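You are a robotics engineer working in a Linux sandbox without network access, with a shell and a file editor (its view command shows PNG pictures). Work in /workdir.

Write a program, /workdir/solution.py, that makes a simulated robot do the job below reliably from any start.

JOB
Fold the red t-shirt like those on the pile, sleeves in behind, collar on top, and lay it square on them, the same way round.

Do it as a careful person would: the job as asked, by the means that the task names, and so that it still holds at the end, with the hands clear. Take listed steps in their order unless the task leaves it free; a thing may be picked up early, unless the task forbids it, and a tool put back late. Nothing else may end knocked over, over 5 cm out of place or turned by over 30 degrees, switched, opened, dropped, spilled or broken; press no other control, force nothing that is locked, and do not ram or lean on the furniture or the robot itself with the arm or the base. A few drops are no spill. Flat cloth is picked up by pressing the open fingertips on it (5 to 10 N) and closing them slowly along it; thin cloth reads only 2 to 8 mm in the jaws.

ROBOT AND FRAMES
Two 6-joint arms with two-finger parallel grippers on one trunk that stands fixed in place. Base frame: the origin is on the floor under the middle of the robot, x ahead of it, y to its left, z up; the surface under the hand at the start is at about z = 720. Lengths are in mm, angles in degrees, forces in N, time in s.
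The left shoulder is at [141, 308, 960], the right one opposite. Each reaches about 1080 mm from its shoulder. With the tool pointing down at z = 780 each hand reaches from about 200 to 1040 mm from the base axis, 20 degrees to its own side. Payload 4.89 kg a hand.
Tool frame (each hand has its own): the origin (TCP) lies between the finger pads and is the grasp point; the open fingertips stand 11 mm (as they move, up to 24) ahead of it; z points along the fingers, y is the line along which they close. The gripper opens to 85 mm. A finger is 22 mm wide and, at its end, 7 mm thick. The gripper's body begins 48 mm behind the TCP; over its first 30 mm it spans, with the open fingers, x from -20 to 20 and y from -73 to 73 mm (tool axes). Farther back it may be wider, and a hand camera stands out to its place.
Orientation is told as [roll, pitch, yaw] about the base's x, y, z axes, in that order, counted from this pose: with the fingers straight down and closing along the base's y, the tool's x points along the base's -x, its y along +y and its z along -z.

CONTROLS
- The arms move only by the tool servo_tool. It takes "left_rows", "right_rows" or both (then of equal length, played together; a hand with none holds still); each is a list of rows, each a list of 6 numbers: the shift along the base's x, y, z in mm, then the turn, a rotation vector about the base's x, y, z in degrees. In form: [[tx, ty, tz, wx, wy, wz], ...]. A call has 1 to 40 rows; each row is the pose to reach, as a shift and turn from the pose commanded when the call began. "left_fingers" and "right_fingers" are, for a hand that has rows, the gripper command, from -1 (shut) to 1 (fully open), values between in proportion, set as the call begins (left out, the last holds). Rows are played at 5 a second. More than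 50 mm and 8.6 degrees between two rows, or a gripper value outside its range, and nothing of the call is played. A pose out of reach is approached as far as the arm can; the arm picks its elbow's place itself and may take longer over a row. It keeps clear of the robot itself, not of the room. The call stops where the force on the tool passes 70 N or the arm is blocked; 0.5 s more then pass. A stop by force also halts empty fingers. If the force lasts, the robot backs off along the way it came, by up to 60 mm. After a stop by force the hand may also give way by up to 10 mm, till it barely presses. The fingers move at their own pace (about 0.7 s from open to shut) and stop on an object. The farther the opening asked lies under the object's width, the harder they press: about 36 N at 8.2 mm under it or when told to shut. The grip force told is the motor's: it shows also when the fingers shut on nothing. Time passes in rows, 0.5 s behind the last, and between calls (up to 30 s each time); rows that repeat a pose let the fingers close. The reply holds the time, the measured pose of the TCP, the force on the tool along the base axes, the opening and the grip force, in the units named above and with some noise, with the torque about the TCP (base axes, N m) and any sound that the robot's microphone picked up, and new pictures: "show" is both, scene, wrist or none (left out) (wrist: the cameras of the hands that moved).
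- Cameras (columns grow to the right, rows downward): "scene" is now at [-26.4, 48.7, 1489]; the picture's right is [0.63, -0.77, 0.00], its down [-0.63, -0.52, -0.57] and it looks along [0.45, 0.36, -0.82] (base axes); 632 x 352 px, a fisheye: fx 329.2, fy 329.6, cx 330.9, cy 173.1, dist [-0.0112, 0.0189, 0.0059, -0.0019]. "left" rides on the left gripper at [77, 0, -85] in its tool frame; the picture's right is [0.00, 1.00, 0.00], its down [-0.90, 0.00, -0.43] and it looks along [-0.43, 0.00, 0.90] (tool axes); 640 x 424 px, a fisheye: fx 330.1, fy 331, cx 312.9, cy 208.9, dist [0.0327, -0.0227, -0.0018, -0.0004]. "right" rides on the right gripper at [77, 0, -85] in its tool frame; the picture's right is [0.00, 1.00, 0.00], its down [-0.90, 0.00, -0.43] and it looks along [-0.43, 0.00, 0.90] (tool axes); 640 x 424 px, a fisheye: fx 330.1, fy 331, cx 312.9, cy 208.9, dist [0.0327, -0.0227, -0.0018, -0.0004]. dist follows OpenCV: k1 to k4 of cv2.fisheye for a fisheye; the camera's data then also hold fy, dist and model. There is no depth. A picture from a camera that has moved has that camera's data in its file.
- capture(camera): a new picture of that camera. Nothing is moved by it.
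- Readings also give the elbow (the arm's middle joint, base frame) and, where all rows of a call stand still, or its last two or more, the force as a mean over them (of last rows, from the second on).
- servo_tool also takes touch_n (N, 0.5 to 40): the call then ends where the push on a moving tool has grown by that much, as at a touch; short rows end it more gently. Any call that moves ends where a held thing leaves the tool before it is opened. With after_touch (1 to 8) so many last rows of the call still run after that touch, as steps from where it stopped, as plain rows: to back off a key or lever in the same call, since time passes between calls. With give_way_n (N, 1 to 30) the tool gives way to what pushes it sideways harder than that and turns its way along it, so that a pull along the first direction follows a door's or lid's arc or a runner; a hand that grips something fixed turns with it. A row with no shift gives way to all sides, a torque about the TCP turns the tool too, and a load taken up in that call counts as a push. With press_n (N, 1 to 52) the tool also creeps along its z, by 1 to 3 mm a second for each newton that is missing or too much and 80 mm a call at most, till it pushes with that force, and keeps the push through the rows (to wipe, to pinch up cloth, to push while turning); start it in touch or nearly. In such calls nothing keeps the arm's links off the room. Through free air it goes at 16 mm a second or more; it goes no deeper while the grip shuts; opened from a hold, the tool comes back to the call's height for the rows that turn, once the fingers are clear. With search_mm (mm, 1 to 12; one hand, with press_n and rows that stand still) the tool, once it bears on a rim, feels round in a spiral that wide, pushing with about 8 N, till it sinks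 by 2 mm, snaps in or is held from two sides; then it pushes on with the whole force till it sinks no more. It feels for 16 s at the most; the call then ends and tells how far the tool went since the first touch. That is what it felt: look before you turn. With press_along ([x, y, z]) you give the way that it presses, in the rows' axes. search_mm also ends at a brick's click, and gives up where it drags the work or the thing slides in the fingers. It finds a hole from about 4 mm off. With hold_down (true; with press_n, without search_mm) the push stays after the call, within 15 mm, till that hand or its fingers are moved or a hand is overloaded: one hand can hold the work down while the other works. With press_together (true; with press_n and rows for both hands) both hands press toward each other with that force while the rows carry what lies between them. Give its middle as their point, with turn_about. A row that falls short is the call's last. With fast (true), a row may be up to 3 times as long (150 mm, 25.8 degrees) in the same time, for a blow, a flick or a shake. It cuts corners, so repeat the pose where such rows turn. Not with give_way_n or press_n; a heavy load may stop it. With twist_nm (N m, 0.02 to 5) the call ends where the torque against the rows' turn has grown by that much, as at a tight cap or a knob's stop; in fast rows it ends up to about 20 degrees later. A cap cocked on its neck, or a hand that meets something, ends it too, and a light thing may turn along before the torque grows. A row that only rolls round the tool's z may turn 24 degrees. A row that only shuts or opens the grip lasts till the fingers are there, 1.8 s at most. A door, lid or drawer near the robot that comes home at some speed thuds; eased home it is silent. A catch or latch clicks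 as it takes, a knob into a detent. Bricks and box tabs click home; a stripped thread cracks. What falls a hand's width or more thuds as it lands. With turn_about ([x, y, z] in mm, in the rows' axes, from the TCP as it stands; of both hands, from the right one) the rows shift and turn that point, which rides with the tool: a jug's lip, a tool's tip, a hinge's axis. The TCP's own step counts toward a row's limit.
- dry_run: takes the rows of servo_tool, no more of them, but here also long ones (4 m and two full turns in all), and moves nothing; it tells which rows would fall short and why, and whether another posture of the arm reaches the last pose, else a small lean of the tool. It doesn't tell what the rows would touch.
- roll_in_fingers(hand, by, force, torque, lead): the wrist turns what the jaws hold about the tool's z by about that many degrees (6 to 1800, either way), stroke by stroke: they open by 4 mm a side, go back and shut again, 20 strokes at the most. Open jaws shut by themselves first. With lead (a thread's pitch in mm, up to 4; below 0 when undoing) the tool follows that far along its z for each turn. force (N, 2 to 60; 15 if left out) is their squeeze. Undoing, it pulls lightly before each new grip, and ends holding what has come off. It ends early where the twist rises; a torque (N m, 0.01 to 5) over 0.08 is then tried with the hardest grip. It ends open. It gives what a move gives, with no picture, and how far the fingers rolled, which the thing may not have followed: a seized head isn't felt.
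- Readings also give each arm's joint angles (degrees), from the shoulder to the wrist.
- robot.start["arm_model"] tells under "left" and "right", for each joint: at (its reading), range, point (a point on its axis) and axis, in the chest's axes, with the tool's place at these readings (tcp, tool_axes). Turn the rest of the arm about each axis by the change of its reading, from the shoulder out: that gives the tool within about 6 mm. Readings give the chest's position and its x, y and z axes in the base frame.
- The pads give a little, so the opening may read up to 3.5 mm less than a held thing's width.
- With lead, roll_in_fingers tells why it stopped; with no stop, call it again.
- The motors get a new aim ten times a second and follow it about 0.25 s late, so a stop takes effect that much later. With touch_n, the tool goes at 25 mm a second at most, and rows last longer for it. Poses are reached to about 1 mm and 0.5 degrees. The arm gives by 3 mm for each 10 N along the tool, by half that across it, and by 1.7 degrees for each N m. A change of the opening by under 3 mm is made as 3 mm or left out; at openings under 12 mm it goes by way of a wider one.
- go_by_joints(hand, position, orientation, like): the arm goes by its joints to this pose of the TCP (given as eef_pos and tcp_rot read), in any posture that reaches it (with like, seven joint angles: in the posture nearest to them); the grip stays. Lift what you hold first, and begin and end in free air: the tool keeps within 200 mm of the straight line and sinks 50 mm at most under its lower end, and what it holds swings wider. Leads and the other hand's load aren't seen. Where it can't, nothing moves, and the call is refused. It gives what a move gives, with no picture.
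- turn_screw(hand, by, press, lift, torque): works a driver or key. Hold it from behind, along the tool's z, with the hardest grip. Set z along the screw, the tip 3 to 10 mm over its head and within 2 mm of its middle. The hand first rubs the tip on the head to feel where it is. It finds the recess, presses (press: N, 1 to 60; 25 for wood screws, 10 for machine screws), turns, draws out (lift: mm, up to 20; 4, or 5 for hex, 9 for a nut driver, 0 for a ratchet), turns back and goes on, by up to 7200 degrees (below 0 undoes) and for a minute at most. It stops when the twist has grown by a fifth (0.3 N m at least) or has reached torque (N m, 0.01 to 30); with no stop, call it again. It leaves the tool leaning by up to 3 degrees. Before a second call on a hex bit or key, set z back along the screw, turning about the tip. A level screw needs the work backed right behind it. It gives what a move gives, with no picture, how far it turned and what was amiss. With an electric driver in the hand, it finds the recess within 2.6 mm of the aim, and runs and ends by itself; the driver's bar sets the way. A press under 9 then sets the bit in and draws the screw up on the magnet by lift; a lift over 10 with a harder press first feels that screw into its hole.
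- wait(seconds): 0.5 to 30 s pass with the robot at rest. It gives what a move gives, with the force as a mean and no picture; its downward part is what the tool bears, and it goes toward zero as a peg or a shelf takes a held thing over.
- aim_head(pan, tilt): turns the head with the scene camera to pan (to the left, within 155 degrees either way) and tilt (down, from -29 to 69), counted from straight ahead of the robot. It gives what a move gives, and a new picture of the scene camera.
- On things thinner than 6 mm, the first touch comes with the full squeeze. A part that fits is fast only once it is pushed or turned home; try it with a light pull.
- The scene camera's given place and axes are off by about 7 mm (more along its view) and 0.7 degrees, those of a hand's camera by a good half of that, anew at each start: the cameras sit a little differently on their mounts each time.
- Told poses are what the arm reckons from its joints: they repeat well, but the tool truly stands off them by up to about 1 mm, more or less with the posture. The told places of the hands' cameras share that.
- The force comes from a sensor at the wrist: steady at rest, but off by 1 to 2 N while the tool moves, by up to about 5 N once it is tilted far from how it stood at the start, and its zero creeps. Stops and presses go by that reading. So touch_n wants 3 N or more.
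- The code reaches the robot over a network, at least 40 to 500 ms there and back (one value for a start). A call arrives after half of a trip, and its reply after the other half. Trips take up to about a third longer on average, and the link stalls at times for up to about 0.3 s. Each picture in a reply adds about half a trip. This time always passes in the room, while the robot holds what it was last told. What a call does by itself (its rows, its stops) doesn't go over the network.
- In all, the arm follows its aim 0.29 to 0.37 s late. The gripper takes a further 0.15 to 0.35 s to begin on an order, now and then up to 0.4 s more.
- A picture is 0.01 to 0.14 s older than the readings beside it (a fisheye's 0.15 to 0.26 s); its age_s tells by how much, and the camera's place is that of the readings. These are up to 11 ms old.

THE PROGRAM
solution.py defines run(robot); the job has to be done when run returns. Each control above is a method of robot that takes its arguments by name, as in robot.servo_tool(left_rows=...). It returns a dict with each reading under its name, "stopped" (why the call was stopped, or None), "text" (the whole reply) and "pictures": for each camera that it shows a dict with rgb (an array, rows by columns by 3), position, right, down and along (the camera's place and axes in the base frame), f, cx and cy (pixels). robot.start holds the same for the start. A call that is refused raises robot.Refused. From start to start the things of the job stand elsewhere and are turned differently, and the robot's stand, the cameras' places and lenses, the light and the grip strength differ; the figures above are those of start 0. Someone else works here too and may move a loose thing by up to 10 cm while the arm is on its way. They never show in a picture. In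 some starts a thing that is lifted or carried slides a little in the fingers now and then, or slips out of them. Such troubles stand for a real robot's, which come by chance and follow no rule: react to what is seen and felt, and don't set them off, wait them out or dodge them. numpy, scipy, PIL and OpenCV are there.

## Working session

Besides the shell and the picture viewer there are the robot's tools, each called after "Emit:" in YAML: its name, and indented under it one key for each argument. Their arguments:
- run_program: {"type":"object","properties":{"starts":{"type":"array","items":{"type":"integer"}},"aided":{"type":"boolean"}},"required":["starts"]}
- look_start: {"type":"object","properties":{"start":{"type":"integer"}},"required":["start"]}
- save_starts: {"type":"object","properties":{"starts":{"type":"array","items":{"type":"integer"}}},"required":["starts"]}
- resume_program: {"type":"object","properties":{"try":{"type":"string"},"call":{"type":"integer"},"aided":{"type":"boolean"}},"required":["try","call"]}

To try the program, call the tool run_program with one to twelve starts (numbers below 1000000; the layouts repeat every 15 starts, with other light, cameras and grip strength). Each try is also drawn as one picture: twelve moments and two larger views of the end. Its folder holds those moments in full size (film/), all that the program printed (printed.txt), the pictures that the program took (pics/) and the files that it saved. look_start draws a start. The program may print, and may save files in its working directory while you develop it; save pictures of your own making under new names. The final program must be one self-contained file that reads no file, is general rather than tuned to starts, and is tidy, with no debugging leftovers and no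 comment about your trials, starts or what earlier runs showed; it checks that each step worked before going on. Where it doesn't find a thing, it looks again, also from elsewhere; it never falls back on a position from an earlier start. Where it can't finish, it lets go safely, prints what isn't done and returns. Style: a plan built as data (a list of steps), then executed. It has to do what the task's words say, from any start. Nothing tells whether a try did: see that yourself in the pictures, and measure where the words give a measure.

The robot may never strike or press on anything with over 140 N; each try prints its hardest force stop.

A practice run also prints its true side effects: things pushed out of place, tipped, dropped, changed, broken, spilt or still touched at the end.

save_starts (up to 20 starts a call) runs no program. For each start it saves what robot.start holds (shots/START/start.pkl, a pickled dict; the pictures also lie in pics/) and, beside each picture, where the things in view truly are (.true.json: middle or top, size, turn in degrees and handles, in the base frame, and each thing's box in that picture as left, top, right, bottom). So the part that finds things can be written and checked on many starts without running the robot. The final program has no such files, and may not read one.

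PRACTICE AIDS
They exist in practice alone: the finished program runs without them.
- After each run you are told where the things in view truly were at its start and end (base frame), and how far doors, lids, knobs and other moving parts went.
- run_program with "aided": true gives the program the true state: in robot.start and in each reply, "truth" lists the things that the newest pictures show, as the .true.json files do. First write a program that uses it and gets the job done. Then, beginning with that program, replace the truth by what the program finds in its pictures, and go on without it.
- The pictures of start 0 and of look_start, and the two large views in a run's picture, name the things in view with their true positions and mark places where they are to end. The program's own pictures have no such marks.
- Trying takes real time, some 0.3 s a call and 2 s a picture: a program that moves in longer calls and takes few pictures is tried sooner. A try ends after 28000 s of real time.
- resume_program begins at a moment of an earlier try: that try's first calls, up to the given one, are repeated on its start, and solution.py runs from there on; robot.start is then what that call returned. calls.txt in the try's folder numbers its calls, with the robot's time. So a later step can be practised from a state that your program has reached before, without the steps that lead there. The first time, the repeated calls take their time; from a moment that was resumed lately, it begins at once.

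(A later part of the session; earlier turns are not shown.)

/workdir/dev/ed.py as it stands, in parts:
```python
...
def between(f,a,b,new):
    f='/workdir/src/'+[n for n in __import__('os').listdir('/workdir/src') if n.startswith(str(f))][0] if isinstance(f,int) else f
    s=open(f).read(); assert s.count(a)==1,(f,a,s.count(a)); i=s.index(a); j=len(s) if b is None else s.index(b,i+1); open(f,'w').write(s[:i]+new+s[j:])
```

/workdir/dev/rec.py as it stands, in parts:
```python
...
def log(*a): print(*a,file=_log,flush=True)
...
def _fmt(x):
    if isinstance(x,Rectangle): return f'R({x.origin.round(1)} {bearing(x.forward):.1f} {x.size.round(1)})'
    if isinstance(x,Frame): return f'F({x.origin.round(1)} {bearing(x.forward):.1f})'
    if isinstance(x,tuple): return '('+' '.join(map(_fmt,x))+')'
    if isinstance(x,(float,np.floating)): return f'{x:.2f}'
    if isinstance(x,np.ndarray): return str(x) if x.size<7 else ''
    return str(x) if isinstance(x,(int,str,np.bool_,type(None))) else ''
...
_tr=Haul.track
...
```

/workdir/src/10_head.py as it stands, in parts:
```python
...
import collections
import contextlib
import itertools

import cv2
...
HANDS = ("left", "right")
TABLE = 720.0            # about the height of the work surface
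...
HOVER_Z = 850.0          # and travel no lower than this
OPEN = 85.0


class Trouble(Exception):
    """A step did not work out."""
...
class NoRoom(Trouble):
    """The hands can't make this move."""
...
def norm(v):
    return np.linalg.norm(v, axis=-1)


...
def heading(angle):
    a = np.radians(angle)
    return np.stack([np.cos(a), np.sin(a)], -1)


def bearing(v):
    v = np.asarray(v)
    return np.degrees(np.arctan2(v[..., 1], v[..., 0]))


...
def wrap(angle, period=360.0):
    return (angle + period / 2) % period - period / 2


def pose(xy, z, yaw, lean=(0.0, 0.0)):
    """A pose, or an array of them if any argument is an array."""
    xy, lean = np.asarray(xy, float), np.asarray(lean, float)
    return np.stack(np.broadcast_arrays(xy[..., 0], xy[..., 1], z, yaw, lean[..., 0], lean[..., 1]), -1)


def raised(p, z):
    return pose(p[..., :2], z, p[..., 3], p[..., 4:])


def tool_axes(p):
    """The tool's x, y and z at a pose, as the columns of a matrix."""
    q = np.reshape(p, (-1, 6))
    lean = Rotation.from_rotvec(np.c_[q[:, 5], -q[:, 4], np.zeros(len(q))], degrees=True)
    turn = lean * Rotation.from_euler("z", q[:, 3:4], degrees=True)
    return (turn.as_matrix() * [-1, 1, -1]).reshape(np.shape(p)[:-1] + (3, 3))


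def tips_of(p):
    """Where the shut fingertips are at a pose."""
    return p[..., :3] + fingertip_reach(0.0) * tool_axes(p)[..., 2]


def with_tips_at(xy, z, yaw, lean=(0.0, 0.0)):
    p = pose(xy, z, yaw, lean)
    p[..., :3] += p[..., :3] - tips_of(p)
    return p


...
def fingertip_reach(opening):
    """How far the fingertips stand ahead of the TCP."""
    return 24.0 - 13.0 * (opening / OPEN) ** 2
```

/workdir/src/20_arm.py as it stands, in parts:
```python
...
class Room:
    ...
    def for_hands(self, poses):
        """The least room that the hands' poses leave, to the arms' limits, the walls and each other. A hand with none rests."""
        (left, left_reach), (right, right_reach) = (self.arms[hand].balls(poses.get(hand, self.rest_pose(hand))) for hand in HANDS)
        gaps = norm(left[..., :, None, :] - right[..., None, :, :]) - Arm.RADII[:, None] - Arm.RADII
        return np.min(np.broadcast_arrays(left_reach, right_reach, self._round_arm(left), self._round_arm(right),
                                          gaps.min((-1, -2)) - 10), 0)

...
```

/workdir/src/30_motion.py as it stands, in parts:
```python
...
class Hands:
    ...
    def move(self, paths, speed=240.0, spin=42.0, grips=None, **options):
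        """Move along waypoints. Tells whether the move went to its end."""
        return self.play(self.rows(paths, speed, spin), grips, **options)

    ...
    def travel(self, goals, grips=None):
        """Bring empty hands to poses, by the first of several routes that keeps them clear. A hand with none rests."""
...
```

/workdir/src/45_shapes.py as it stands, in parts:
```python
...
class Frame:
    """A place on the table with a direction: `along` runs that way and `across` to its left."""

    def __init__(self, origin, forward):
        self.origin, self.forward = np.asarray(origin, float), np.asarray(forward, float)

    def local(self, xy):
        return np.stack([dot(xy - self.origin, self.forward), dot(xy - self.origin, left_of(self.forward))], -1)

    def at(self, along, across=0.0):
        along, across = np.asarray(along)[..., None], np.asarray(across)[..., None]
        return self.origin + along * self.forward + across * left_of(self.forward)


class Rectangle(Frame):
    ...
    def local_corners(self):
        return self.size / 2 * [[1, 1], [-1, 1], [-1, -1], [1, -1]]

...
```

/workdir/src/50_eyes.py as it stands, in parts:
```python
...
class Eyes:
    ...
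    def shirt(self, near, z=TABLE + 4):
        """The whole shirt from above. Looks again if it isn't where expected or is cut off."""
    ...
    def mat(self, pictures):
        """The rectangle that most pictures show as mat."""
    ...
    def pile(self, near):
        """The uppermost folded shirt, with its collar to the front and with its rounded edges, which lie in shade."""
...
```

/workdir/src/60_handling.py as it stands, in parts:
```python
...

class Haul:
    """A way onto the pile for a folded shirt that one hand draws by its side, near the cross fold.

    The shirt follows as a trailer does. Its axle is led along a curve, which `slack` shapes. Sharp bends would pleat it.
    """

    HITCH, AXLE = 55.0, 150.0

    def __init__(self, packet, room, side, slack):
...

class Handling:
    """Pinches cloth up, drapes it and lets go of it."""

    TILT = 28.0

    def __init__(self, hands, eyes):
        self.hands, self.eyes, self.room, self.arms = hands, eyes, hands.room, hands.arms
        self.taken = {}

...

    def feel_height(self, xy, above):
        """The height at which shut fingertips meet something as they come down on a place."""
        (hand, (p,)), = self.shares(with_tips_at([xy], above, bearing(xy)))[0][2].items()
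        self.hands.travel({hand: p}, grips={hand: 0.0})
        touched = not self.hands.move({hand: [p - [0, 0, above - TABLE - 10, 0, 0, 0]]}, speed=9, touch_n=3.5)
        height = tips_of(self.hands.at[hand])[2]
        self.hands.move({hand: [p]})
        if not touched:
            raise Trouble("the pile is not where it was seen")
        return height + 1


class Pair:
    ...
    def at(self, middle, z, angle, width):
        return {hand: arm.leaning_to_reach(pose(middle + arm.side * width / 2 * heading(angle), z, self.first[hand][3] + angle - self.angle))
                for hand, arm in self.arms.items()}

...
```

```bash
cd /workdir && cat dev/rec.py dev/full.py dev/y3.py dev/build.py dev/ed.py dev/off.py dev/h3.py
```

```text
# ======== practice only
import pickle, time, sys, traceback
_log=open('log.txt','w'); _obs=open('obs.pkl','wb'); np.set_printoptions(precision=1,suppress=True,linewidth=200)
def log(*a): print(*a,file=_log,flush=True)
class Rec:
    def __init__(s,robot):
        global REC; REC=s
        s._r=robot; s.start=robot.start; s.Refused=robot.Refused; s.tag='start'; s.t0=time.time(); s.n=0; s.truth=None; s.t=robot.start.get('t'); s.all={}
        s.f=open('shots.pkl','wb'); s.keep('start',robot.start)
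    def keep(s,name,res):
        for t in res.get('truth') or []:
            s.all[t['name']]=t
            if 'red' in t['name']: s.truth=t
        if res.get('pictures'): pickle.dump((s.n,s.tag,res),s.f); s.f.flush()
    def __getattr__(s,name):
        def call(**k):
            res=getattr(s._r,name)(**k)
            if name=='dry_run': log('   dry:',res['text'][:400].replace('\n',' / ')); return res
            s.n+=1; s.keep(name,res); s.t=res.get('t',s.t)
            if 'left_eef_pos' in res:
                o=' '.join(f'{a}={round(v,2) if isinstance(v,float) else v}' for a,v in k.items() if 'rows' not in a and a!='fast').replace('_fingers','')
                f=lambda v:' '.join(f'{x:.0f}' for x in v)
                st=res['stopped'] or ''
                log(f"#{s.n} [{time.time()-s.t0:.0f}] t={res['t']} n={max([len(v) for a,v in k.items() if 'rows' in a] or [0])} {o} {'touch' if 'as much as' in st else 'STOP '+st[:200] if st else ''}",
                    *[f"|{h[0]} {f(res[h+'_eef_pos'][:2])} {res[h+'_eef_pos'][2]} r {f(res[h+'_tcp_rot'])} F {f(res[h+'_force'])} w{res[h+'_gripper_width']}" for h in HANDS if h+'_rows' in k])
                extra=[l for l in res['text'].split('\n') if not l.startswith(('t:','left_','right_','chest','head','stopped')) and 'joints allow' not in l and l.strip() and 'picture' not in l]
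                if extra: log('     ',' / '.join(extra)[:300])
            return res
        return call
_LAST=[]
def _keep(cls):
    init=cls.__init__
    def f(s,pictures,*a): init(s,pictures,*a); s.pictures=pictures
    cls.__init__=f
_keep(TopView)
class Late(BaseException): pass
def _fmt(x):
    if isinstance(x,Rectangle): return f'R({x.origin.round(1)} {bearing(x.forward):.1f} {x.size.round(1)})'
    if isinstance(x,Frame): return f'F({x.origin.round(1)} {bearing(x.forward):.1f})'
    if isinstance(x,tuple): return '('+' '.join(map(_fmt,x))+')'
    if isinstance(x,(float,np.floating)): return f'{x:.2f}'
    if isinstance(x,np.ndarray): return str(x) if x.size<7 else ''
    return str(x) if isinstance(x,(int,str,np.bool_,type(None))) else ''
def _trace(cls,name,tag=True):
    f=getattr(cls,name)
    def g(s,*a,**k):
        if tag: REC.tag=name; log('>>',name,*map(_fmt,a))
        try: r=f(s,*a,**k)
        except Trouble as e: log('!! trouble in',name,e); raise
        if r is not None or not tag: log('  =',name,_fmt(r))
        return r
    setattr(cls,name,g)
def _looked(f):
    def g(s,*a,**k):
        r=f(s,*a,**k); sh=s.shirt; T=REC.truth
        log('OBS',REC.tag,REC.n,sh.middle,'area',sh.area,'print',sh.print_area,{k:v for k,v in (T or {}).items() if k not in('name','corners','box')})
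        pickle.dump((REC.tag,REC.n,[vars(p) for p in sh.view.pictures],T,dict(z=sh.view.z,middle=sh.middle,pile=s.room.pile.corners(),top=s.room.pile_top)),_obs); _obs.flush()
        F=lambda f:None if f is None else [*f.origin.round(1).tolist(),round(float(bearing(f.forward)),2),*getattr(f,'size',np.zeros(0)).round(1).tolist()]
        log('CTX',REC.n,dict(at=s.hands.at['left'][:3].round().tolist(),right=s.hands.at['right'][:3].round().tolist(),error={h:v.round(2).tolist() for h,v in s.eyes.error.items()},mat=F(s.room.mat),pile=F(s.room.pile),top=float(s.room.pile_top),near=sh.middle.round().tolist(),z=float(sh.view.z),frame=F(s.frame),laid=F(s.laid),moves=[m and m.__func__.label for m in s.moves]))
        if REC.t>CAP: raise Late()
        return r
    return g
CAP=1e9
Job.look=_looked(Job.look)
for _n in [n for n in vars(Job) if not n.endswith('room') and n.startswith(('hold_','fold_','turn_','survey','draw_','stack','stop_','haul','lift','take_','inspect','smooth','square'))]: _trace(Job,_n); getattr(Job,_n).label=_n
for _c,_ns in ((Job,'neck flat_frame folded'),(Eyes,'mat pile has_moved spot_pile'),(Handling,'feel_height put_down'),(Hands,'can_follow'),(Pattern,'find_sleeve'),(Outline,'edge')):
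    for _n in _ns.split(): _trace(_c,_n,False)
_fh=Pattern.find_hem
def _find_hem(o): r=_fh(o); log('  = find_hem',_fmt(r)); return r
Pattern.find_hem=staticmethod(_find_hem)
_tr=Haul.track
def _track(s): log('  haul merit',_fmt(float(s.merit)),'side',s.side,'from',s.line[0],'yaws',(bearing(s.behind)-s.slant)[::2]); return _tr(s)
Haul.track=_track
def resumed(robot):
    """a Job for a resumed try, from the embedded context"""
    now=robot.wait(seconds=0.5); c=min(CTX,key=lambda c:norm(np.array(c['at'])-now['left_eef_pos'])+norm(np.array(c.get('right',now['right_eef_pos']))-now['right_eef_pos'])); log('context',c)
    p=dict(rgb=np.zeros((9,9,3),'u1'),position=np.zeros(3),right=[1,0,0],down=[0,1,0],along=[0,0,1],f=9,cx=4,cy=4)
    robot.start=dict(now,arm_model=ARM_MODEL,pictures={h:p for h in (*HANDS,'scene')}); robot.start['chest position']=[0,0,960.]
    J=Job(robot); J.eyes.mount={h:np.array([77.,0,-85]) for h in HANDS}; J.eyes.error={h:np.array(v) for h,v in c['error'].items()}
    R=lambda q:q and (Rectangle(q[:2],heading(q[2]),*q[3:]) if q[3:] else Frame(q[:2],heading(q[2]))); J.room.set_mat(R(c['mat'])); J.room.pile=R(c['pile']); J.room.pile_top=c.get('top',762.)
    J.frame,J.laid=R(c.get('frame')),R(c.get('laid')); J.moves=[m and getattr(J,m) for m in c.get('moves',[])]
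    return J,c
def guarded(f):
    try: f()
    except Late: log('LATE'); print('late')
    except Exception: log(traceback.format_exc()); print(traceback.format_exc()[-600:])
    log('TRUTH',{k:(t['centre'],t.get('yaw')) for k,t in REC.all.items()}); print('t',REC.t)

CAP=520
_run=run
def run(robot):
    robot=Rec(robot); guarded(lambda:_run(robot))
VAR=dict(inset=22,back=24,opening=70,lean=15,tilt=25,end=22,fw=15,over=30,side=-1)
def run(robot):
    robot=Rec(robot); J,c=resumed(robot); VAR.update(c['var']); guarded(lambda:trial(robot,J,c))
def trial(robot,J,c):
    V=VAR; P=J.room.pile; P=J.room.pile=Rectangle(V.get('at',P.origin),heading(V.get('pf',bearing(P.forward))),229.,189); H=J.handling; hands=J.hands; J.eyes.has_moved=lambda *a:False
    J.look(np.array(c['near']),z=736); ring=J.shirt.outline.ring; sd=V['side']
    K=Rectangle.fitted(ring).facing(heading(V['fw'])).reaching(ring); log('packet',_fmt(K))
    hitch=np.array([V['back']-K.size[0]/2,sd*(K.size[1]/2-V['inset'])])
    if 'corner' in V: hitch[1]=V['corner']
    grip=K.at(*hitch); u0=unit(K.origin-grip); off=wrap(bearing(u0)-bearing(K.forward)); u1=heading(bearing(P.forward)+off)
    end=P.at(*hitch); hang=2*norm(hitch)+25; top=J.room.pile_top
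    rise=np.linspace(0,1,5); cross=np.r_[np.linspace(0,1,6)[1:],1,1]; fall=np.linspace(0,1,10)
    lifted=grip+.85*hang*u0; over=end+(hang+V['over'])*u1; yaw=bearing(u0)+90; turn=wrap(bearing(u1)-bearing(u0))
    track=np.vstack([pose(grip+np.outer(rise,lifted-grip),TABLE+8+(hang+20)*rise,yaw),
       pose(lifted+np.outer(cross,over-lifted),top+20+hang,yaw+turn*cross),
       pose(over+np.outer(fall,end-over),top+hang+10-(hang-12)*fall,yaw+turn,np.outer(fall,u1)*V['tilt'])])
    track[0,4:]=V['lean']*u0
    path=with_tips_at(track[:,:2],track[:,2],track[:,3],track[:,4:])
    h='right'; path=max(H.either_way(h,path),key=lambda p:J.room.for_hands({h:p}).min()); log('room',J.room.for_hands({h:path}).round()); log(path)
    robot.aim_head(pan=-45,tilt=50)
    ax=tool_axes(path[0])[:,2]; p0=path[0].copy(); p0[:3]+=(24-fingertip_reach(V['opening']))*ax*[1,1,0]
    hands.travel({h:raised(p0,810)},grips={h:V['opening']}); hands.move({h:[raised(p0,768)]})
    hands.move({h:[raised(p0,730)]},speed=25,touch_n=V.get('touch',7),show='wrist'); H.taken={h:raised(hands.at[h],hands.at[h][2]+V.get('up',2))}
    hands.move({h:[H.taken[h]]},grips={h:0.},show='wrist')
    n=len(path)
    for a,b in ((1,3),(3,5),(5,12),(12,16),(16,19),(19,n)): H.carry({h:path[a:b]},V.get('speed',135),spin=35,show='scene')
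    H.let_go(-u1,30)
    J.look(P.origin,z=776); robot.capture(camera='scene')
"""build.py [dev file] [run:call[:var]]... : solution.py = src (+ recorder + dev file + resume contexts)"""
import sys,glob,re,pickle,ast,numpy as np
src=''.join(open(f).read() for f in sorted(glob.glob('/workdir/src/*.py')))
if len(sys.argv)>1:
    src+=open('/workdir/dev/rec.py').read(); ctx=[]
    for a in sys.argv[2:]:
        run,call,*var=a.split(':'); L=open(f'/workdir/runs/{run}/log.txt').read(); call=int(call)
        m=re.search(rf'^CTX {call} (.*)',L,re.M)
        if m: c=ast.literal_eval(m.group(1))
        else:
            sys.path.insert(0,'/workdir/dev'); from sv import *
            allp=[q for q in pictures('/workdir/runs/'+run) if q[0]<30]; E=Eyes.__new__(Eyes); E.room=Room({}); M=E.mat([q[3] for q in allp if q[1]=='start' and q[0]>0][:6])
            t=[t for q in allp for t in q[4].get('truth',[]) if 'teal' in t['name']][0]
            err=eval(re.search(r'^cal (.*)',L,re.M).group(1),{'array':list}); T=[o[3] for o in observations('/workdir/runs/'+run) if o[1]==call][0]
            at=[float(x) for x in re.search(rf'^#{call-2} .*\|l (\S+) (\S+) (\S+)',L,re.M).groups()]
            c=dict(at=at,error=err,mat=[*M.origin.round().tolist(),float(bearing(M.forward)),*M.size.round().tolist()],pile=[*t['centre'][:2],t['yaw']+90,216,175],near=T['centre'][:2])
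        c['var']=eval(f'dict({":".join(var)})'); ctx.append(c)
    S=pickle.load(open('/workdir/shots/0/start.pkl','rb'))
    src+=f"\nCTX={ctx!r}\nARM_MODEL={S['arm_model']!r}\n"+open(sys.argv[1]).read()
open('/workdir/solution.py','w').write(src)
def sub(f,a,b):
    f='/workdir/src/'+[n for n in __import__('os').listdir('/workdir/src') if n.startswith(str(f))][0] if isinstance(f,int) else f
    s=open(f).read(); assert s.count(a)==1,(f,a,s.count(a)); open(f,'w').write(s.replace(a,b))
def between(f,a,b,new):
    f='/workdir/src/'+[n for n in __import__('os').listdir('/workdir/src') if n.startswith(str(f))][0] if isinstance(f,int) else f
    s=open(f).read(); assert s.count(a)==1,(f,a,s.count(a)); i=s.index(a); j=len(s) if b is None else s.index(b,i+1); open(f,'w').write(s[:i]+new+s[j:])
"""a Job at a logged moment, without a robot"""
import sys,re,ast; sys.path.insert(0,'/workdir/dev')
from h3 import *
import obs
class Done(BaseException): pass
def at(run,n):
    L=open(f'/workdir/runs/{run}/log.txt').read(); c=ast.literal_eval(re.search(rf'^CTX {n} (.*)',L,re.M).group(1))
    R=lambda q:q and (Rectangle(q[:2],heading(q[2]),*q[3:]) if q[3:] else Frame(q[:2],heading(q[2])))
    J=job(0); J.room.set_mat(R(c['mat'])); J.room.pile=R(c['pile']); J.room.pile_top=c['top']; J.pattern=Pattern(); J.chance=np.random.default_rng(0)
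    J.frame,J.laid=R(c['frame']),R(c['laid']); J.moves=[m and getattr(J,m,None) for m in c['moves']]; J.trail=[]
    for tag,k,ps,T in obs.observations('/workdir/runs/'+run):
        if k==n: J.shirt=Shirt(TopView(ps,np.array(c['near']),480,c['z'],2.)); J.T=T
    def hover(poses,o): print('   hover',{h:p.round().tolist() for h,p in poses.items()}); raise Done
    J.handling.hover=hover
    return J
exec(open('/workdir/dev/h1.py').read().split("if __name__")[0])
MAT={0:(637,245),1:(588,-4),2:(482,-350),3:(592,-8),4:(592,-10),5:(682,194),6:(594,90),7:(641,41),8:(380,-393),9:(645,-9),10:(632,42),11:(406,-496),12:(685,94),13:(588,41),14:(570,-20)}
PILE={0:(822,-91,5),1:(580,-341,-6),2:(384,-684,-55),3:(609,-300,-2),4:(598,-295,12),5:(826,-187,13),6:(719,-170,-15),7:(587,-323,-25),8:(218,-753,-55),9:(692,-231,10),10:(767,-275,21),11:(173,-756,-21),12:(799,-127,35),13:(605,-297,24),14:(718,-277,33)}
def job(i): return setup((*MAT[i],45.5 if i in(2,8,11) else 90),PILE[i])
def rooms(J,track,offsets):
    return J.handling.ways_along(np.vstack([track,track[-1]+np.r_[-40*unit(track[-1,4:]),0,0,0,0]]),offsets)
def why(J,g):
    R=J.room; B={h:arms[h].balls(g[h]) for h in g}; np.set_printoptions(linewidth=220,suppress=True,precision=0)
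    for h in g: print('   ',h,'reach',B[h][1].round().astype(int),'\n      wall',R._round_arm(B[h][0]).round().astype(int),'\n      lean',norm(g[h][:,4:]).round().astype(int))
    if len(g)==2:
        gaps=norm(B['left'][0][:,:,None]-B['right'][0][:,None])-Arm.RADII[:,None]-Arm.RADII-10; print('      gaps',gaps.min((1,2)).round().astype(int),np.unravel_index(gaps.argmin(),gaps.shape))
if __name__=='__main__':
    for i in map(int,sys.argv[1:]):
        J=job(i); P=J.room.pile; o=rooms(J,lift_track(Frame(np.array(MAT[i])+(0,40),(1,0)),P,762),(70,-70))
        print(i,len(o),[(round(r),g['right'][-1,4:].round().tolist()) for r,g in o[:4]])
        if o[0][0]<3: why(J,o[0][1])
```

```bash
cd /workdir && cat dev/mock.py dev/mockall.sh dev/k1.py; ls; ls runs 2>/dev/null | head -80
```

```text
"""kinematic stand-in for the robot: catches crashes and bad rows; the cloth never moves"""
import pickle,json,sys,os,numpy as np,cv2
from scipy.spatial.transform import Rotation as Rot
sys.path.insert(0,'/workdir/dev'); from cam import Cam
class Refused(Exception): pass
class Mock:
    Refused=Refused
    def __init__(s,i,G):
        i%=15
        s.G=G; s.start=pickle.load(open(f'/workdir/shots/{i}/start.pkl','rb')); th={}
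        for c in ('scene','left','right'):
            for t in json.load(open(f'/workdir/shots/{i}/pics/000_{c}.true.json'))['things']: th[t['name']]=t
        if len(th)<2: th['t']={'name':'folded teal t-shirt','centre':{8:[218,-753,751],11:[173,-756,751]}[i%15],'yaw':{8:-145,11:-111}[i%15]}
        s.start['truth']=s.truth=list(th.values()); s.t=0; s.st=dict(s.start); s.arm={h:G['Arm'](s.start['arm_model'][h],np.array([0,0,960.])) for h in ('left','right')}
        s.P={h:np.array(s.start[h+'_eef_pos']) for h in s.arm}; s.R={h:Rot.from_euler('xyz',s.start[h+'_tcp_rot'],degrees=True) for h in s.arm}
        s.P0,s.R0=dict(s.P),dict(s.R); s.start0=dict(s.start); s.yaw={h:0. for h in s.arm}; s.w={h:85. for h in s.arm}; s.worst=99
        s.room=G['Room'](s.arm)
        m=np.array(s.truth[0]['centre'][:2]); rot=i in(2,8,11)
        s.ang=-44.5 if rot else 0; s.mc={0:(632,247),1:(590,-20),2:(481,-351),3:(575,-10),4:(580,0),5:(690,195),6:(590,110),7:(640,0),8:(377,-398),9:(580,50),10:(680,0),11:(407,-496),12:(690,120),13:(590,-20),14:(570,-20)}[i%15]
        s.paint(None)
    def paint(s,poly):
        im=np.full((1400,1400,3),170,np.uint8); px=lambda q:((np.array(q)+[900,1400])/2)[...,::-1].astype(np.int32)
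        def rect(c,a,l,w):
            f=s.G['heading'](a); g=s.G['left_of'](f); return np.array([c+f*l/2*x+g*w/2*y for x,y in((1,1),(1,-1),(-1,-1),(-1,1))])
        cv2.fillPoly(im,[px(rect(np.array(s.mc),s.ang,800,1200))],(80,120,165)); t=s.truth[1]
        cv2.fillPoly(im,[px(s.G['Frame'](t['centre'][:2],s.G['heading'](t['yaw']+90)).at(*(1.06*np.array([(-108,88),(92,88),(108,52),(93,0),(108,-52),(92,-88),(-108,-88)])).T))],(70,180,180))
        cv2.fillPoly(im,[px(np.array(s.truth[0]['corners'])[:,:2] if poly is None else poly)],(200,70,60)); s.im=im
        if poly is not None and getattr(s,'face',0): cv2.circle(im,tuple(px(np.mean(poly,0)).tolist()),18,(240,235,230),-1)
    def pic(s,c):
        p=dict(s.start['pictures'][c])
        if c!='scene':
            D=s.R[c]*s.R0[c].inv(); p['position']=s.P[c]+D.apply(p['position']-s.P0[c])
            for k in('right','down','along'): p[k]=D.apply(p[k])
        C=Cam(p); h,w=C.rgb.shape[:2]; uv=np.stack(np.meshgrid(np.arange(w),np.arange(h)),-1); q=C.on_plane(uv,722)
        p['rgb']=cv2.remap(s.im,((q[...,1]+1400)/2).astype('f'),((q[...,0]+900)/2).astype('f'),1); return p
    def capture(s,camera): return {'pictures':{camera:s.pic(camera)},'truth':s.truth,'stopped':None,'text':''}
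    def reply(s,show=None,stop=None):
        r=dict(s.start); r['t']=round(s.t,1); r['pictures']={}; r['stopped']=stop; r['text']=''
        for h in s.arm:
            r[h+'_eef_pos']=s.P[h].round(1).tolist(); r[h+'_tcp_rot']=s.R[h].as_euler('xyz',degrees=True).tolist(); r[h+'_gripper_width']=s.w[h]
            r[h+'_joint angles']=[0]*6+[s.arm[h].side*s.yaw[h]]; r['truth']=s.truth
            if show in('wrist','both'): r['pictures'][h]=s.pic(h)
        if show in('scene','both'): r['pictures']['scene']=s.pic('scene')
        return r
    def aim_head(s,**k): return s.reply('scene')
    def wait(s,seconds): s.t+=seconds; return s.reply()
    def dry_run(s,**k):
        P={h:np.array([s.G['pose_from_reading'](s.P[h]+q[:3],(Rot.from_rotvec(q[3:],degrees=True)*s.R[h]).as_euler('xyz',degrees=True),s.yaw[h]) for q in np.array(k[h+'_rows'])]) for h in s.arm if h+'_rows' in k}
        assert all(len(p)<=40 for p in P.values()); r=s.room.for_hands(P).min(); return {'text':f'{r:.0f} '+('would fall short' if r<-15 else 'ok')+str({h:np.linalg.norm(p[:,4:],axis=1).max().round() for h,p in P.items()})}
    def servo_tool(s,show=None,fast=False,**k):
        json.dumps(k); poses={}; n=0; stop=None
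        for h in s.arm:
            if h+'_fingers' in k:
                assert h+'_rows' in k and abs(k[h+'_fingers'])<=1; s.w[h]=max(4.,(k[h+'_fingers']+1)*42.5)
            rows=np.array(k.get(h+'_rows',[[0]*6]),float); assert 1<=len(rows)<=40; n=max(n,len(rows))
            a=np.vstack([np.zeros(6),rows]); R=Rot.from_rotvec(a[:,3:],degrees=True)
            if np.linalg.norm(np.diff(a[:,:3],axis=0),axis=1).max()>50*(1+2*fast) or np.degrees((R[1:]*R[:-1].inv()).magnitude().max())>8.6*(1+2*fast): raise Refused('step')
            ps=[]
            for q,r in zip(rows,R[1:]):
                p=s.G['pose_from_reading'](s.P[h]+q[:3],(r*s.R[h]).as_euler('xyz',degrees=True),s.yaw[h]); s.yaw[h]=p[3]; ps.append(p)
            s.P[h]=s.P[h]+rows[-1,:3]; s.R[h]=R[-1]*s.R[h]; poses[h]=np.array(ps)
        for h in poses:
            if 'touch_n' in k and np.linalg.norm(s.P[h][:2]-s.truth[1]['centre'][:2])<110: s.P[h][2]=max(s.P[h][2],787)
        if 'touch_n' in k: stop='stopped in row 1 (x hand): the force on the tool changed by as much as was asked'
        r=s.room.for_hands(poses).min()
        if r<-12:
            i=np.argmin(s.room.for_hands(poses)); B=[s.arm[h].balls(poses[h][min(i,len(poses[h])-1)]) for h in s.arm]; g=np.linalg.norm(B[0][0][:,None]-B[1][0][None],axis=-1)-s.G['Arm'].RADII[:,None]-s.G['Arm'].RADII
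            print('   tight',round(r),round(s.t),s.G['REC'].tag,'row',i,n,'gap',round(g.min()),np.array(np.unravel_index(g.argmin(),g.shape)),[(round(b[1]),round(s.room._round_arm(b[0]))) for b in B],[p[min(i,len(p)-1)].round().astype(int).tolist() for p in poses.values()])
        s.t+=n/5+.8; return s.reply(show,stop)

def hook(G,M):
    """ideal cloth: repaint the shirt after each handling step"""
    H,Pn,Frame=G['Handling'],G['Pattern'],G['Frame']; half=np.array([Pn.HEM,Pn.ARMPIT,Pn.CUFF,Pn.TIP,Pn.HORN,Pn.NAPE]); flat=np.vstack([half,half[-2::-1]*(1,-1)])
    def show(poly): M.poly=np.array(poly); M.paint(M.poly)
    def refl(P,a,n): d=(P-a)@n; return P-2*np.maximum(d,0)[:,None]*n
    def dense(P): return G['resampled'](np.vstack([P,P[:1]]),5.)
    def union(P,a,n):
        im=np.zeros((3000,3000),'u1'); d=(P-a)@n
        for Q in (P-np.maximum(d,0)[:,None]*n, P-(d+np.maximum(d,0))[:,None]*n): cv2.fillPoly(im,[(Q+1500).astype('i')],1)
        im=cv2.morphologyEx(im,cv2.MORPH_OPEN,np.ones((5,5),'u1'))
        return max(cv2.findContours(im,cv2.RETR_EXTERNAL,cv2.CHAIN_APPROX_NONE)[0],key=len)[::4,0]-1500.
    M.show=show; M.flat=flat
    f0=H.lay_out
    def lay_out(s,*a,**k):
        fr=f0(s,*a,**k); M.face=0; show(fr.at(*np.array([(-15,0),(300,110),(470,0),(330,-110)]).T)); return fr
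    H.lay_out=lay_out; f1=H.spread; f9=H.let_go
    def let_go(s,*a):
        if len(s.taken)==2: s.took=[s.taken[h][:2] for h in ('left','right')]; M.held=[s.hands.at[h][:2] for h in ('left','right')]
        return f9(s,*a)
    H.let_go=let_go
    def spread(s,shirt,grips,span,drop,*a,**k):
        fr=f1(s,shirt,grips,span,drop,*a,**k); print('   spread',span,fr.origin.round(),G['bearing'](fr.forward).round(),end=';')
        if span>=460: M.face=M.up
        elif span>330: M.face^=int((shirt.points.mean(0)-(grips[0][0]+grips[1][0])/2)@G['left_of'](grips[0][0]-grips[1][0])*(fr.forward@G['left_of'](M.held[0]-M.held[1]))*np.sign((s.took[0]-s.took[1])@(grips[0][0]-grips[1][0]))<0)
        if span<330: show(fr.at(*(flat-(19,0)).T))
        elif span<460: show(fr.at(*np.array([(-15,235),(50,235),(60,160),(320,160),(320,-160),(60,-160),(50,-235),(-15,-235)]).T))
        else:
            sg=M.sg; a,b=Pn.HEM*(1.,sg),Pn.TIP*(1,-sg); u=G['unit'](b-a); n=G['left_of'](u); n*=-np.sign(n@(Pn.NAPE-a)); Q=union(dense(flat),a,n)-(a+b)/2
            show(fr.at(-Q@n,sg*Q@u))
        return fr
    H.spread=spread; f4=H.follow
    def follow(s,shirt,track,offsets,*a,**k):
        f4(s,shirt,track,offsets,*a,**k); n=-G['heading'](track[0,3]-90)
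        if track[-1,2]>760: M.face=1; c=s.room.pile.corners(); M.show(c.mean(0)+(c-c.mean(0))*1.08+20*G['unit'](c.mean(0)))
        elif len(track)>20: show(G['Frame'](track[-1,:2],G['heading'](track[-1,3]-90)).at(*np.array([(-27,95),(185,95),(202,54),(188,0),(202,-54),(185,-95),(-27,-95)]).T))
        else: show(union(dense(M.poly),track[0,:2]-4*n,n)+(track[-1,:2]-track[0,:2])+8*n)
    H.follow=follow
if __name__=='__main__':
    os.makedirs(f'/tmp/mock/{os.getpid()}',exist_ok=True); os.chdir(f'/tmp/mock/{os.getpid()}')
    for a in sys.argv[1:]:
        i=int(a.split(':')[0]); G={}; exec(compile(open('/workdir/solution.py').read(),'/workdir/solution.py','exec'),G); print('start',a); M=Mock(i,G); M.sg=1-2*(i//15%2); M.up=i//30%2; hook(G,M)
        if ':' in a:
            c=G['CTX'][int(a.split(':')[1])]; M.P['left']=np.array(c['at'],float); M.P['right']=np.array(c.get('right',[500,-400,1200.]),float); M.face=1
            f=c.get('frame'); M.show((G['Frame'](f[:2],G['heading'](f[2])) if f else G['Frame'](np.array(c['near'])-(180,0),(1,0))).at(*np.clip(M.flat,[-9,-92],[999,92]).T))
        t0=__import__('time').process_time(); G['run'](M); L=open('log.txt').read(); print('stops',L.count('>> stop_over'),*__import__('re').findall(r'haul merit (\S+)',L),'cpu',round(__import__('time').process_time()-t0)); os.system(f'cp log.txt ../log{i}.txt 2>/dev/null')
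#!/bin/bash
# mockall.sh starts... : two at a time
export OMP_NUM_THREADS=1 OPENBLAS_NUM_THREADS=1
printf '%s\n' "$@" | xargs -P2 -I{} sh -c 'python3 /workdir/dev/mock.py {} > /tmp/mock/out{}.txt 2>&1'
for s in "$@"; do cat /tmp/mock/out$s.txt | sed 's/   spread//g' | tr '\n' ' ' | sed 's/   tight/\n   tight/g; s/The folded shirt lies on the pile./OK/' | cut -c1-${W:-230}; echo; done
import sys; sys.path.insert(0,"/workdir/dev"); from h3 import *
ims=[]
for i in (0,5,2,8,11):
    J=job(i); R=J.room; P=R.pile; row=[]
    for ang in (-60,-40,-20,0,30,60,90):
        im=np.full((360,340,3),255,np.uint8); px=lambda q:np.stack([170-(np.asarray(q)[...,1]-R.middle[1])/5,300-np.asarray(q)[...,0]/5],-1).astype(np.int32)
        t=np.arange(-700,701,20.); xy=R.middle+np.stack(np.meshgrid(t,t),-1).reshape(-1,2); G=Rectangle(xy,heading(ang+0*xy[:,0]),229.,189.)
        ok=np.min([R.on_mat(G.at(*c)) for c in G.local_corners()],0)>0; xy=xy[ok]; G=Rectangle(xy,heading(ang+0*xy[:,0]),229.,189.)
        r=R.for_lift([(G,154,1011),(G,0,900),(G,-124,808)]).max(0)
        for q,v in zip(xy,r): cv2.circle(im,tuple(px(q).tolist()),2,(0,150,0) if v>20 else (150,220,0) if v>5 else (255,200,0) if v>-12 else (255,220,220),-1)
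        cv2.polylines(im,[px(R.mat.corners()),px(P.corners()),px([(170,580),(170,-580),(-100,-580),(-100,580)])],True,(0,0,0),1)
        for h in HANDS: cv2.circle(im,tuple(px(arms[h].base[:2]).tolist()),12,(0,0,255),1)
        cv2.putText(im,f'{i} heading {ang}',(2,14),0,.5,(0,0,0)); row.append(im)
    ims.append(row)
cv2.imwrite('/workdir/view/a.png',np.vstack([np.hstack(r)[20*0:330] for r in ims])[...,::-1])
dev
old
pics
runs
shots
solution.py
src
start0
view
002_start1
003_start3
004_start1
004_start13
004_start3
004_start4
005_start0
005_start1
005_start10
005_start12
005_start13
005_start14
005_start3
005_start4
005_start5
005_start6
005_start7
005_start9
006_start13
007_start1
008_start13
009_start13
010_start13
011_start13
012_start13
013_start13
014_start0
014_start11
014_start2
014_start8
015_start0
015_start1
015_start11
015_start12
015_start14
015_start2
015_start3
015_start4
015_start6
015_start7
015_start8
015_start9
016_start13
017_start13
018_start13
019_start13
020_start13
021_start13
022_start15
022_start16
022_start17
022_start18
022_start19
022_start20
022_start21
022_start23
022_start25
022_start26
022_start27
022_start28
023_start17
```

```bash
cd /workdir && cat > /tmp/e1.py <<'EOF'
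import sys; sys.path.insert(0,'/workdir/dev'); from ed import *
sub(10,"import contextlib\n","import contextlib\nimport copy\n")
sub(10,'''def tips_of(p):
    """Where the shut fingertips are at a pose."""
    return p[..., :3] + fingertip_reach(0.0) * tool_axes(p)[..., 2]


def with_tips_at(xy, z, yaw, lean=(0.0, 0.0)):
    p = pose(xy, z, yaw, lean)
    p[..., :3] += p[..., :3] - tips_of(p)
    return p
''','''def tips_of(p, opening=0.0):
    """The place between the fingertips at a pose."""
    return p[..., :3] + fingertip_reach(opening) * tool_axes(p)[..., 2]


def with_tips_at(xy, z, yaw, lean=(0.0, 0.0), opening=0.0):
    p = pose(xy, z, yaw, lean)
    p[..., :3] += p[..., :3] - tips_of(p, opening)
    return p
''')
sub(45,'''    """A place on the table with a direction: `along` runs that way and `across` to its left."""

    def __init__(self, origin, forward):
        self.origin, self.forward = np.asarray(origin, float), np.asarray(forward, float)
''','''    """A place on the table with a direction, or an array of them: `along` runs that way and `across` to its left."""

    def __init__(self, origin, forward):
        self.origin, self.forward = np.asarray(origin, float), np.asarray(forward, float)

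    def __getitem__(self, index):
        part = copy.copy(self)
        part.origin, part.forward = self.origin[index], self.forward[index]
        return part
''')
between(60,"class Haul:","class Handling:",'''class Shove:
    """A push that slides the pile along an arc toward a place, or an array of such pushes.

    The open fingers bear on the side of the lowest shirt. They steer the pile so long as the arc is wide.
    """

    RADIUS = 400.0
    SLANT = 36.0    # leaning this far, the fingers stay clear of a shirt that juts out on top

    def __init__(self, pile, place):
        aim, chord = bearing(place - pile.origin), norm(place - pile.origin)
        side = np.round(wrap(aim - bearing(pile.forward)) / 90)
        way = bearing(pile.forward) + 90 * side
        askew = wrap(aim - way)
        bend = np.sign(askew) * np.minimum(abs(askew), np.degrees(chord / (2 * self.RADIUS)))
        self.length = chord * np.cos(np.radians(askew - bend)) / np.sinc(bend / 180)
        gone, bent = (np.multiply.outer(np.linspace(0, 1, 7), whole) for whole in (self.length, bend))
        middles = Frame(pile.origin, heading(way + bent)).at(gone * np.sinc(bent / 180))
        self.piles = Rectangle(middles, heading(bearing(pile.forward) + 2 * bent), *pile.size)
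        self.way = way + 2 * bent
        self.edges = Frame(middles - np.where(side % 2, *pile.size[::-1])[..., None] / 2 * heading(self.way), heading(self.way))

    @classmethod
    def choices(cls):
        """Places in the pile's frame to which one push takes it."""
        side, length, bend = np.meshgrid(np.arange(0, 360, 90), np.arange(80.0, 481.0, 80.0), np.linspace(-0.9, 0.9, 5))
        return (length[..., None] * heading(side + bend * np.degrees(length / (2 * cls.RADIUS)))).reshape(-1, 2)

    def clearance(self, free):
        """The least that a measure of free ground comes to along the push: round the pile, and at the fingers."""
        rim = self.piles.local_corners()
        rim = np.vstack([rim, (rim + np.roll(rim, 1, 0)) / 2])
        return np.min([*(free(self.piles.at(*point)) for point in rim), free(self.edges.at(-45)) - 50], (0, 1))

    def paths(self, room, loaded):
        """Each way for a hand to come up to the pile, push it and draw back, as (room, hand, path)."""
        stations, gap = [0, *range(7), 6], np.r_[30, np.zeros(7), 30].reshape(-1, *[1] * self.length.ndim)
        edges, way = self.edges[stations], self.way[stations]
        for hand, lean, turn in itertools.product(HANDS, (self.SLANT,) if loaded else (self.SLANT, 0.0), (180, 0)):
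            ahead, up = FINGER / 2 * heading(lean)
            azimuth = room.arms[hand].azimuth(edges.origin[3])
            yaw = way - way[3] + azimuth + wrap(way[3] + turn - azimuth)
            path = with_tips_at(edges.at(-ahead - gap), TABLE + 4 + up, yaw, lean * edges.forward, OPEN)
            yield room.for_hands({hand: path}).min(0), hand, path


''')
sub(10,"OPEN = 85.0\n","OPEN = 85.0              # the jaws' widest opening\nFINGER = 22.0            # a finger's width\n")
sub(60,'''    def feel_height(self, xy, above):''','''    def push(self, shove, loaded):
        """Slide the pile over the mat."""
        hands = self.hands
        room, hand, path = max(shove.paths(self.room, loaded), key=lambda option: min(option[0], 30))
        if room < -10:
            raise NoRoom("no hand gets behind the pile")
        hands.travel({hand: raised(path[0], HOVER_Z)}, grips={hand: OPEN})
        hands.move({hand: [raised(path[0], path[0, 2] + 45)]})
        pushed = hands.move({hand: path[:1]}, speed=25, touch_n=6) and hands.move({hand: path[1:]}, speed=70)
        hands.move({hand: [raised(hands.at[hand], HOVER_Z)]})
        if not pushed:
            raise Trouble("the hand was stopped behind the pile")

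    def feel_height(self, xy, above):''')
sub('/workdir/dev/rec.py','''_tr=Haul.track
def _track(s): log('  haul merit',_fmt(float(s.merit)),'side',s.side,'from',s.line[0],'yaws',(bearing(s.behind)-s.slant)[::2]); return _tr(s)
Haul.track=_track
''','''_pu=Handling.push
def _push(s,sh,*a): log('  push',_fmt(sh.piles[0]),'->',_fmt(sh.piles[-1]),a); r=_pu(s,sh,*a); return r
Handling.push=_push
''')
EOF
python3 /tmp/e1.py && cat dev/h1.py | head -30; grep -n "" runs/022_start17/calls.txt | sed -n '120,128p'; grep -n "^CTX 121" -B3 -A12 runs/022_start17/log.txt | cut -c1-420
```

```text
import sys,pickle,glob,numpy as np
exec(''.join(open(f).read() for f in sorted(glob.glob('/workdir/src/*.py'))))
S=pickle.load(open('/workdir/shots/0/start.pkl','rb')); arms={h:Arm(S['arm_model'][h],np.array([0,0,960.])) for h in HANDS}
def setup(mat,pile):
    R=Room(arms); R.set_mat(Rectangle(mat[:2],heading(mat[2]),1200,800)); R.pile=Rectangle(pile[:2],heading(pile[2]),229,189); R.pile_top=762
    J=Job.__new__(Job); J.room=R; H=Hands.__new__(Hands); H.room=R; H.arms=arms; J.hands=H; J.handling=Handling(H,None); return J
def true_room(J,frame):
    out=[]
    for side,drag in ((1,25),(-1,0)):
        low,high=frame.at(15,side*97),frame.at(384,side*100); line=Frame((low+high)/2,-side*left_of(unit(high-low))); track=fold_track(line,160,152,drag,12)
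        track=np.vstack([track,track[-1]+np.r_[-40*unit(track[-1,4:]),0,0,0,0]]); along=heading(track[:,3]); lifted=np.arange(len(track))[:,None]>0; rs=[]
        for share,parted in itertools.product((1,.5,0),(0,8,16)):
            paths=[with_tips_at(track[:,:2]+o*along,track[:,2],track[:,3],share*28*track[:,4:]-parted*np.sign(o)*along*lifted) for o in (184,-184)]
            rs.append(max(o[1] for o in J.handling.shares(*paths)))
        out.append(round(max(rs)))
    return out
if __name__=='__main__':
    J=setup((407,-496,45.5),(173,-756,-21)); R=J.room
    xy,a=R.places(); fr=Frame(xy,heading(a))
    cloth=np.min([R.for_cloth(fr.at(b,w*s)) for s in (-1,0,1) for b,w in ((-35,145),(147,200),(308,250),(440,200),(510,130))],0); k=cloth>-10
    fr=Frame(xy[k],heading(a[k])); h=J.handiness(fr); print(k.sum())
    for i in np.argsort(-h)[:25]:
        f=Frame(fr.origin[i],fr.forward[i]); print(f.origin,a[k][i],round(h[i]),round(cloth[k][i]),true_room(J,f))
    f=Frame((407,-298),heading(0)); print(J.handiness(f),true_room(J,f))
120:120 246.5 s servo_tool
121:121 249.7 s servo_tool
122:122 253.1 s servo_tool
123:123 253.2 s capture
124:124 253.3 s capture
125:125 257.0 s servo_tool
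126:126 257.1 s dry_run
127:127 257.1 s capture
128:128 258.2 s servo_tool
153-  = lift True
154-#119 [1904] t=253.1 n=10 left=1.0 right=1.0  |l 565 7 1220.3 r -18 -10 -16 F 0 -1 1 w85.3 |r 643 -312 1220.4 r 11 6 -17 F 0 0 -1 w85.3
155-OBS lift 121 [ 716.9 -230.6] area 42712.0 print 5164.0 {'centre': [709.0, -232.0, 734.0], 'top_z': 756.0, 'own_corners': [[780.0, -172.0, 735.0], [806.0, -260.0, 723.0], [764.0, -201.0, 732.0], [735.0, -241.0, 737.0]], 'lies_open': 0.31, 'neck': [821.0, -198.0, 722.0]}
156:CTX 121 {'at': [566.0, 7.0, 1220.0], 'right': [644.0, -312.0, 1220.0], 'error': {'left': [-4.96, 2.15], 'right': [3.32, 0.46]}, 'mat': [481.9, -349.6, 45.18, 1194.7, 805.4], 'pile': [381.3, -683.1, -54.97, 226.6, 188.6], 'top': 760.1000365540392, 'near': [717.0, -231.0], 'z': 734.0, 'frame': [721.9, -229.6, 15.0], 'laid': [401.9, -149.6, 0.0], 'moves': [None, 'draw_out', 'hold_by_ends', 'hold_by_sleeves', 'hold_b
157-  = folded R([ 719.  -229.8] 10.9 [229.3 199. ])
158->> lift R([ 719.  -229.8] 10.9 [229.3 199. ]) R([ 381.3 -683.1] -55.0 [226.6 188.6]) 760.10
159-  = lift False
160->> haul R([ 719.  -229.8] 10.9 [229.3 199. ])
161-  haul merit -50.35 side -1 from [ 679.6 -316.3] yaws [ 10.9  16.9  19.2  18.5  14.5   6.2  -8.5 -30.7 -55. ]
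162-#122 [1915] t=257.0 n=7 right=0.65  |l 472 299 1219.9 r 0 -0 -16 F -1 -0 -0 w85.3 |r 680 -322 805.2 r 16 0 11 F 1 -0 -1 w70.5
163-   dry: every row is in reach
164-  = can_follow True
165-  = has_moved False
166-#124 [1921] t=258.2 n=1   |r 680 -323 758.9 r 16 0 11 F 1 0 0 w70.5
167-#125 [1939] t=259.8 n=6 touch_n=6 touch |r 681 -323 745.9 r 15 -0 11 F 1 1 2 w70.5
168-#126 [2001] t=263.1 n=1 right=-1.0  |r 681 -323 748.6 r 15 0 11 F 1 0 6 w7.6
```

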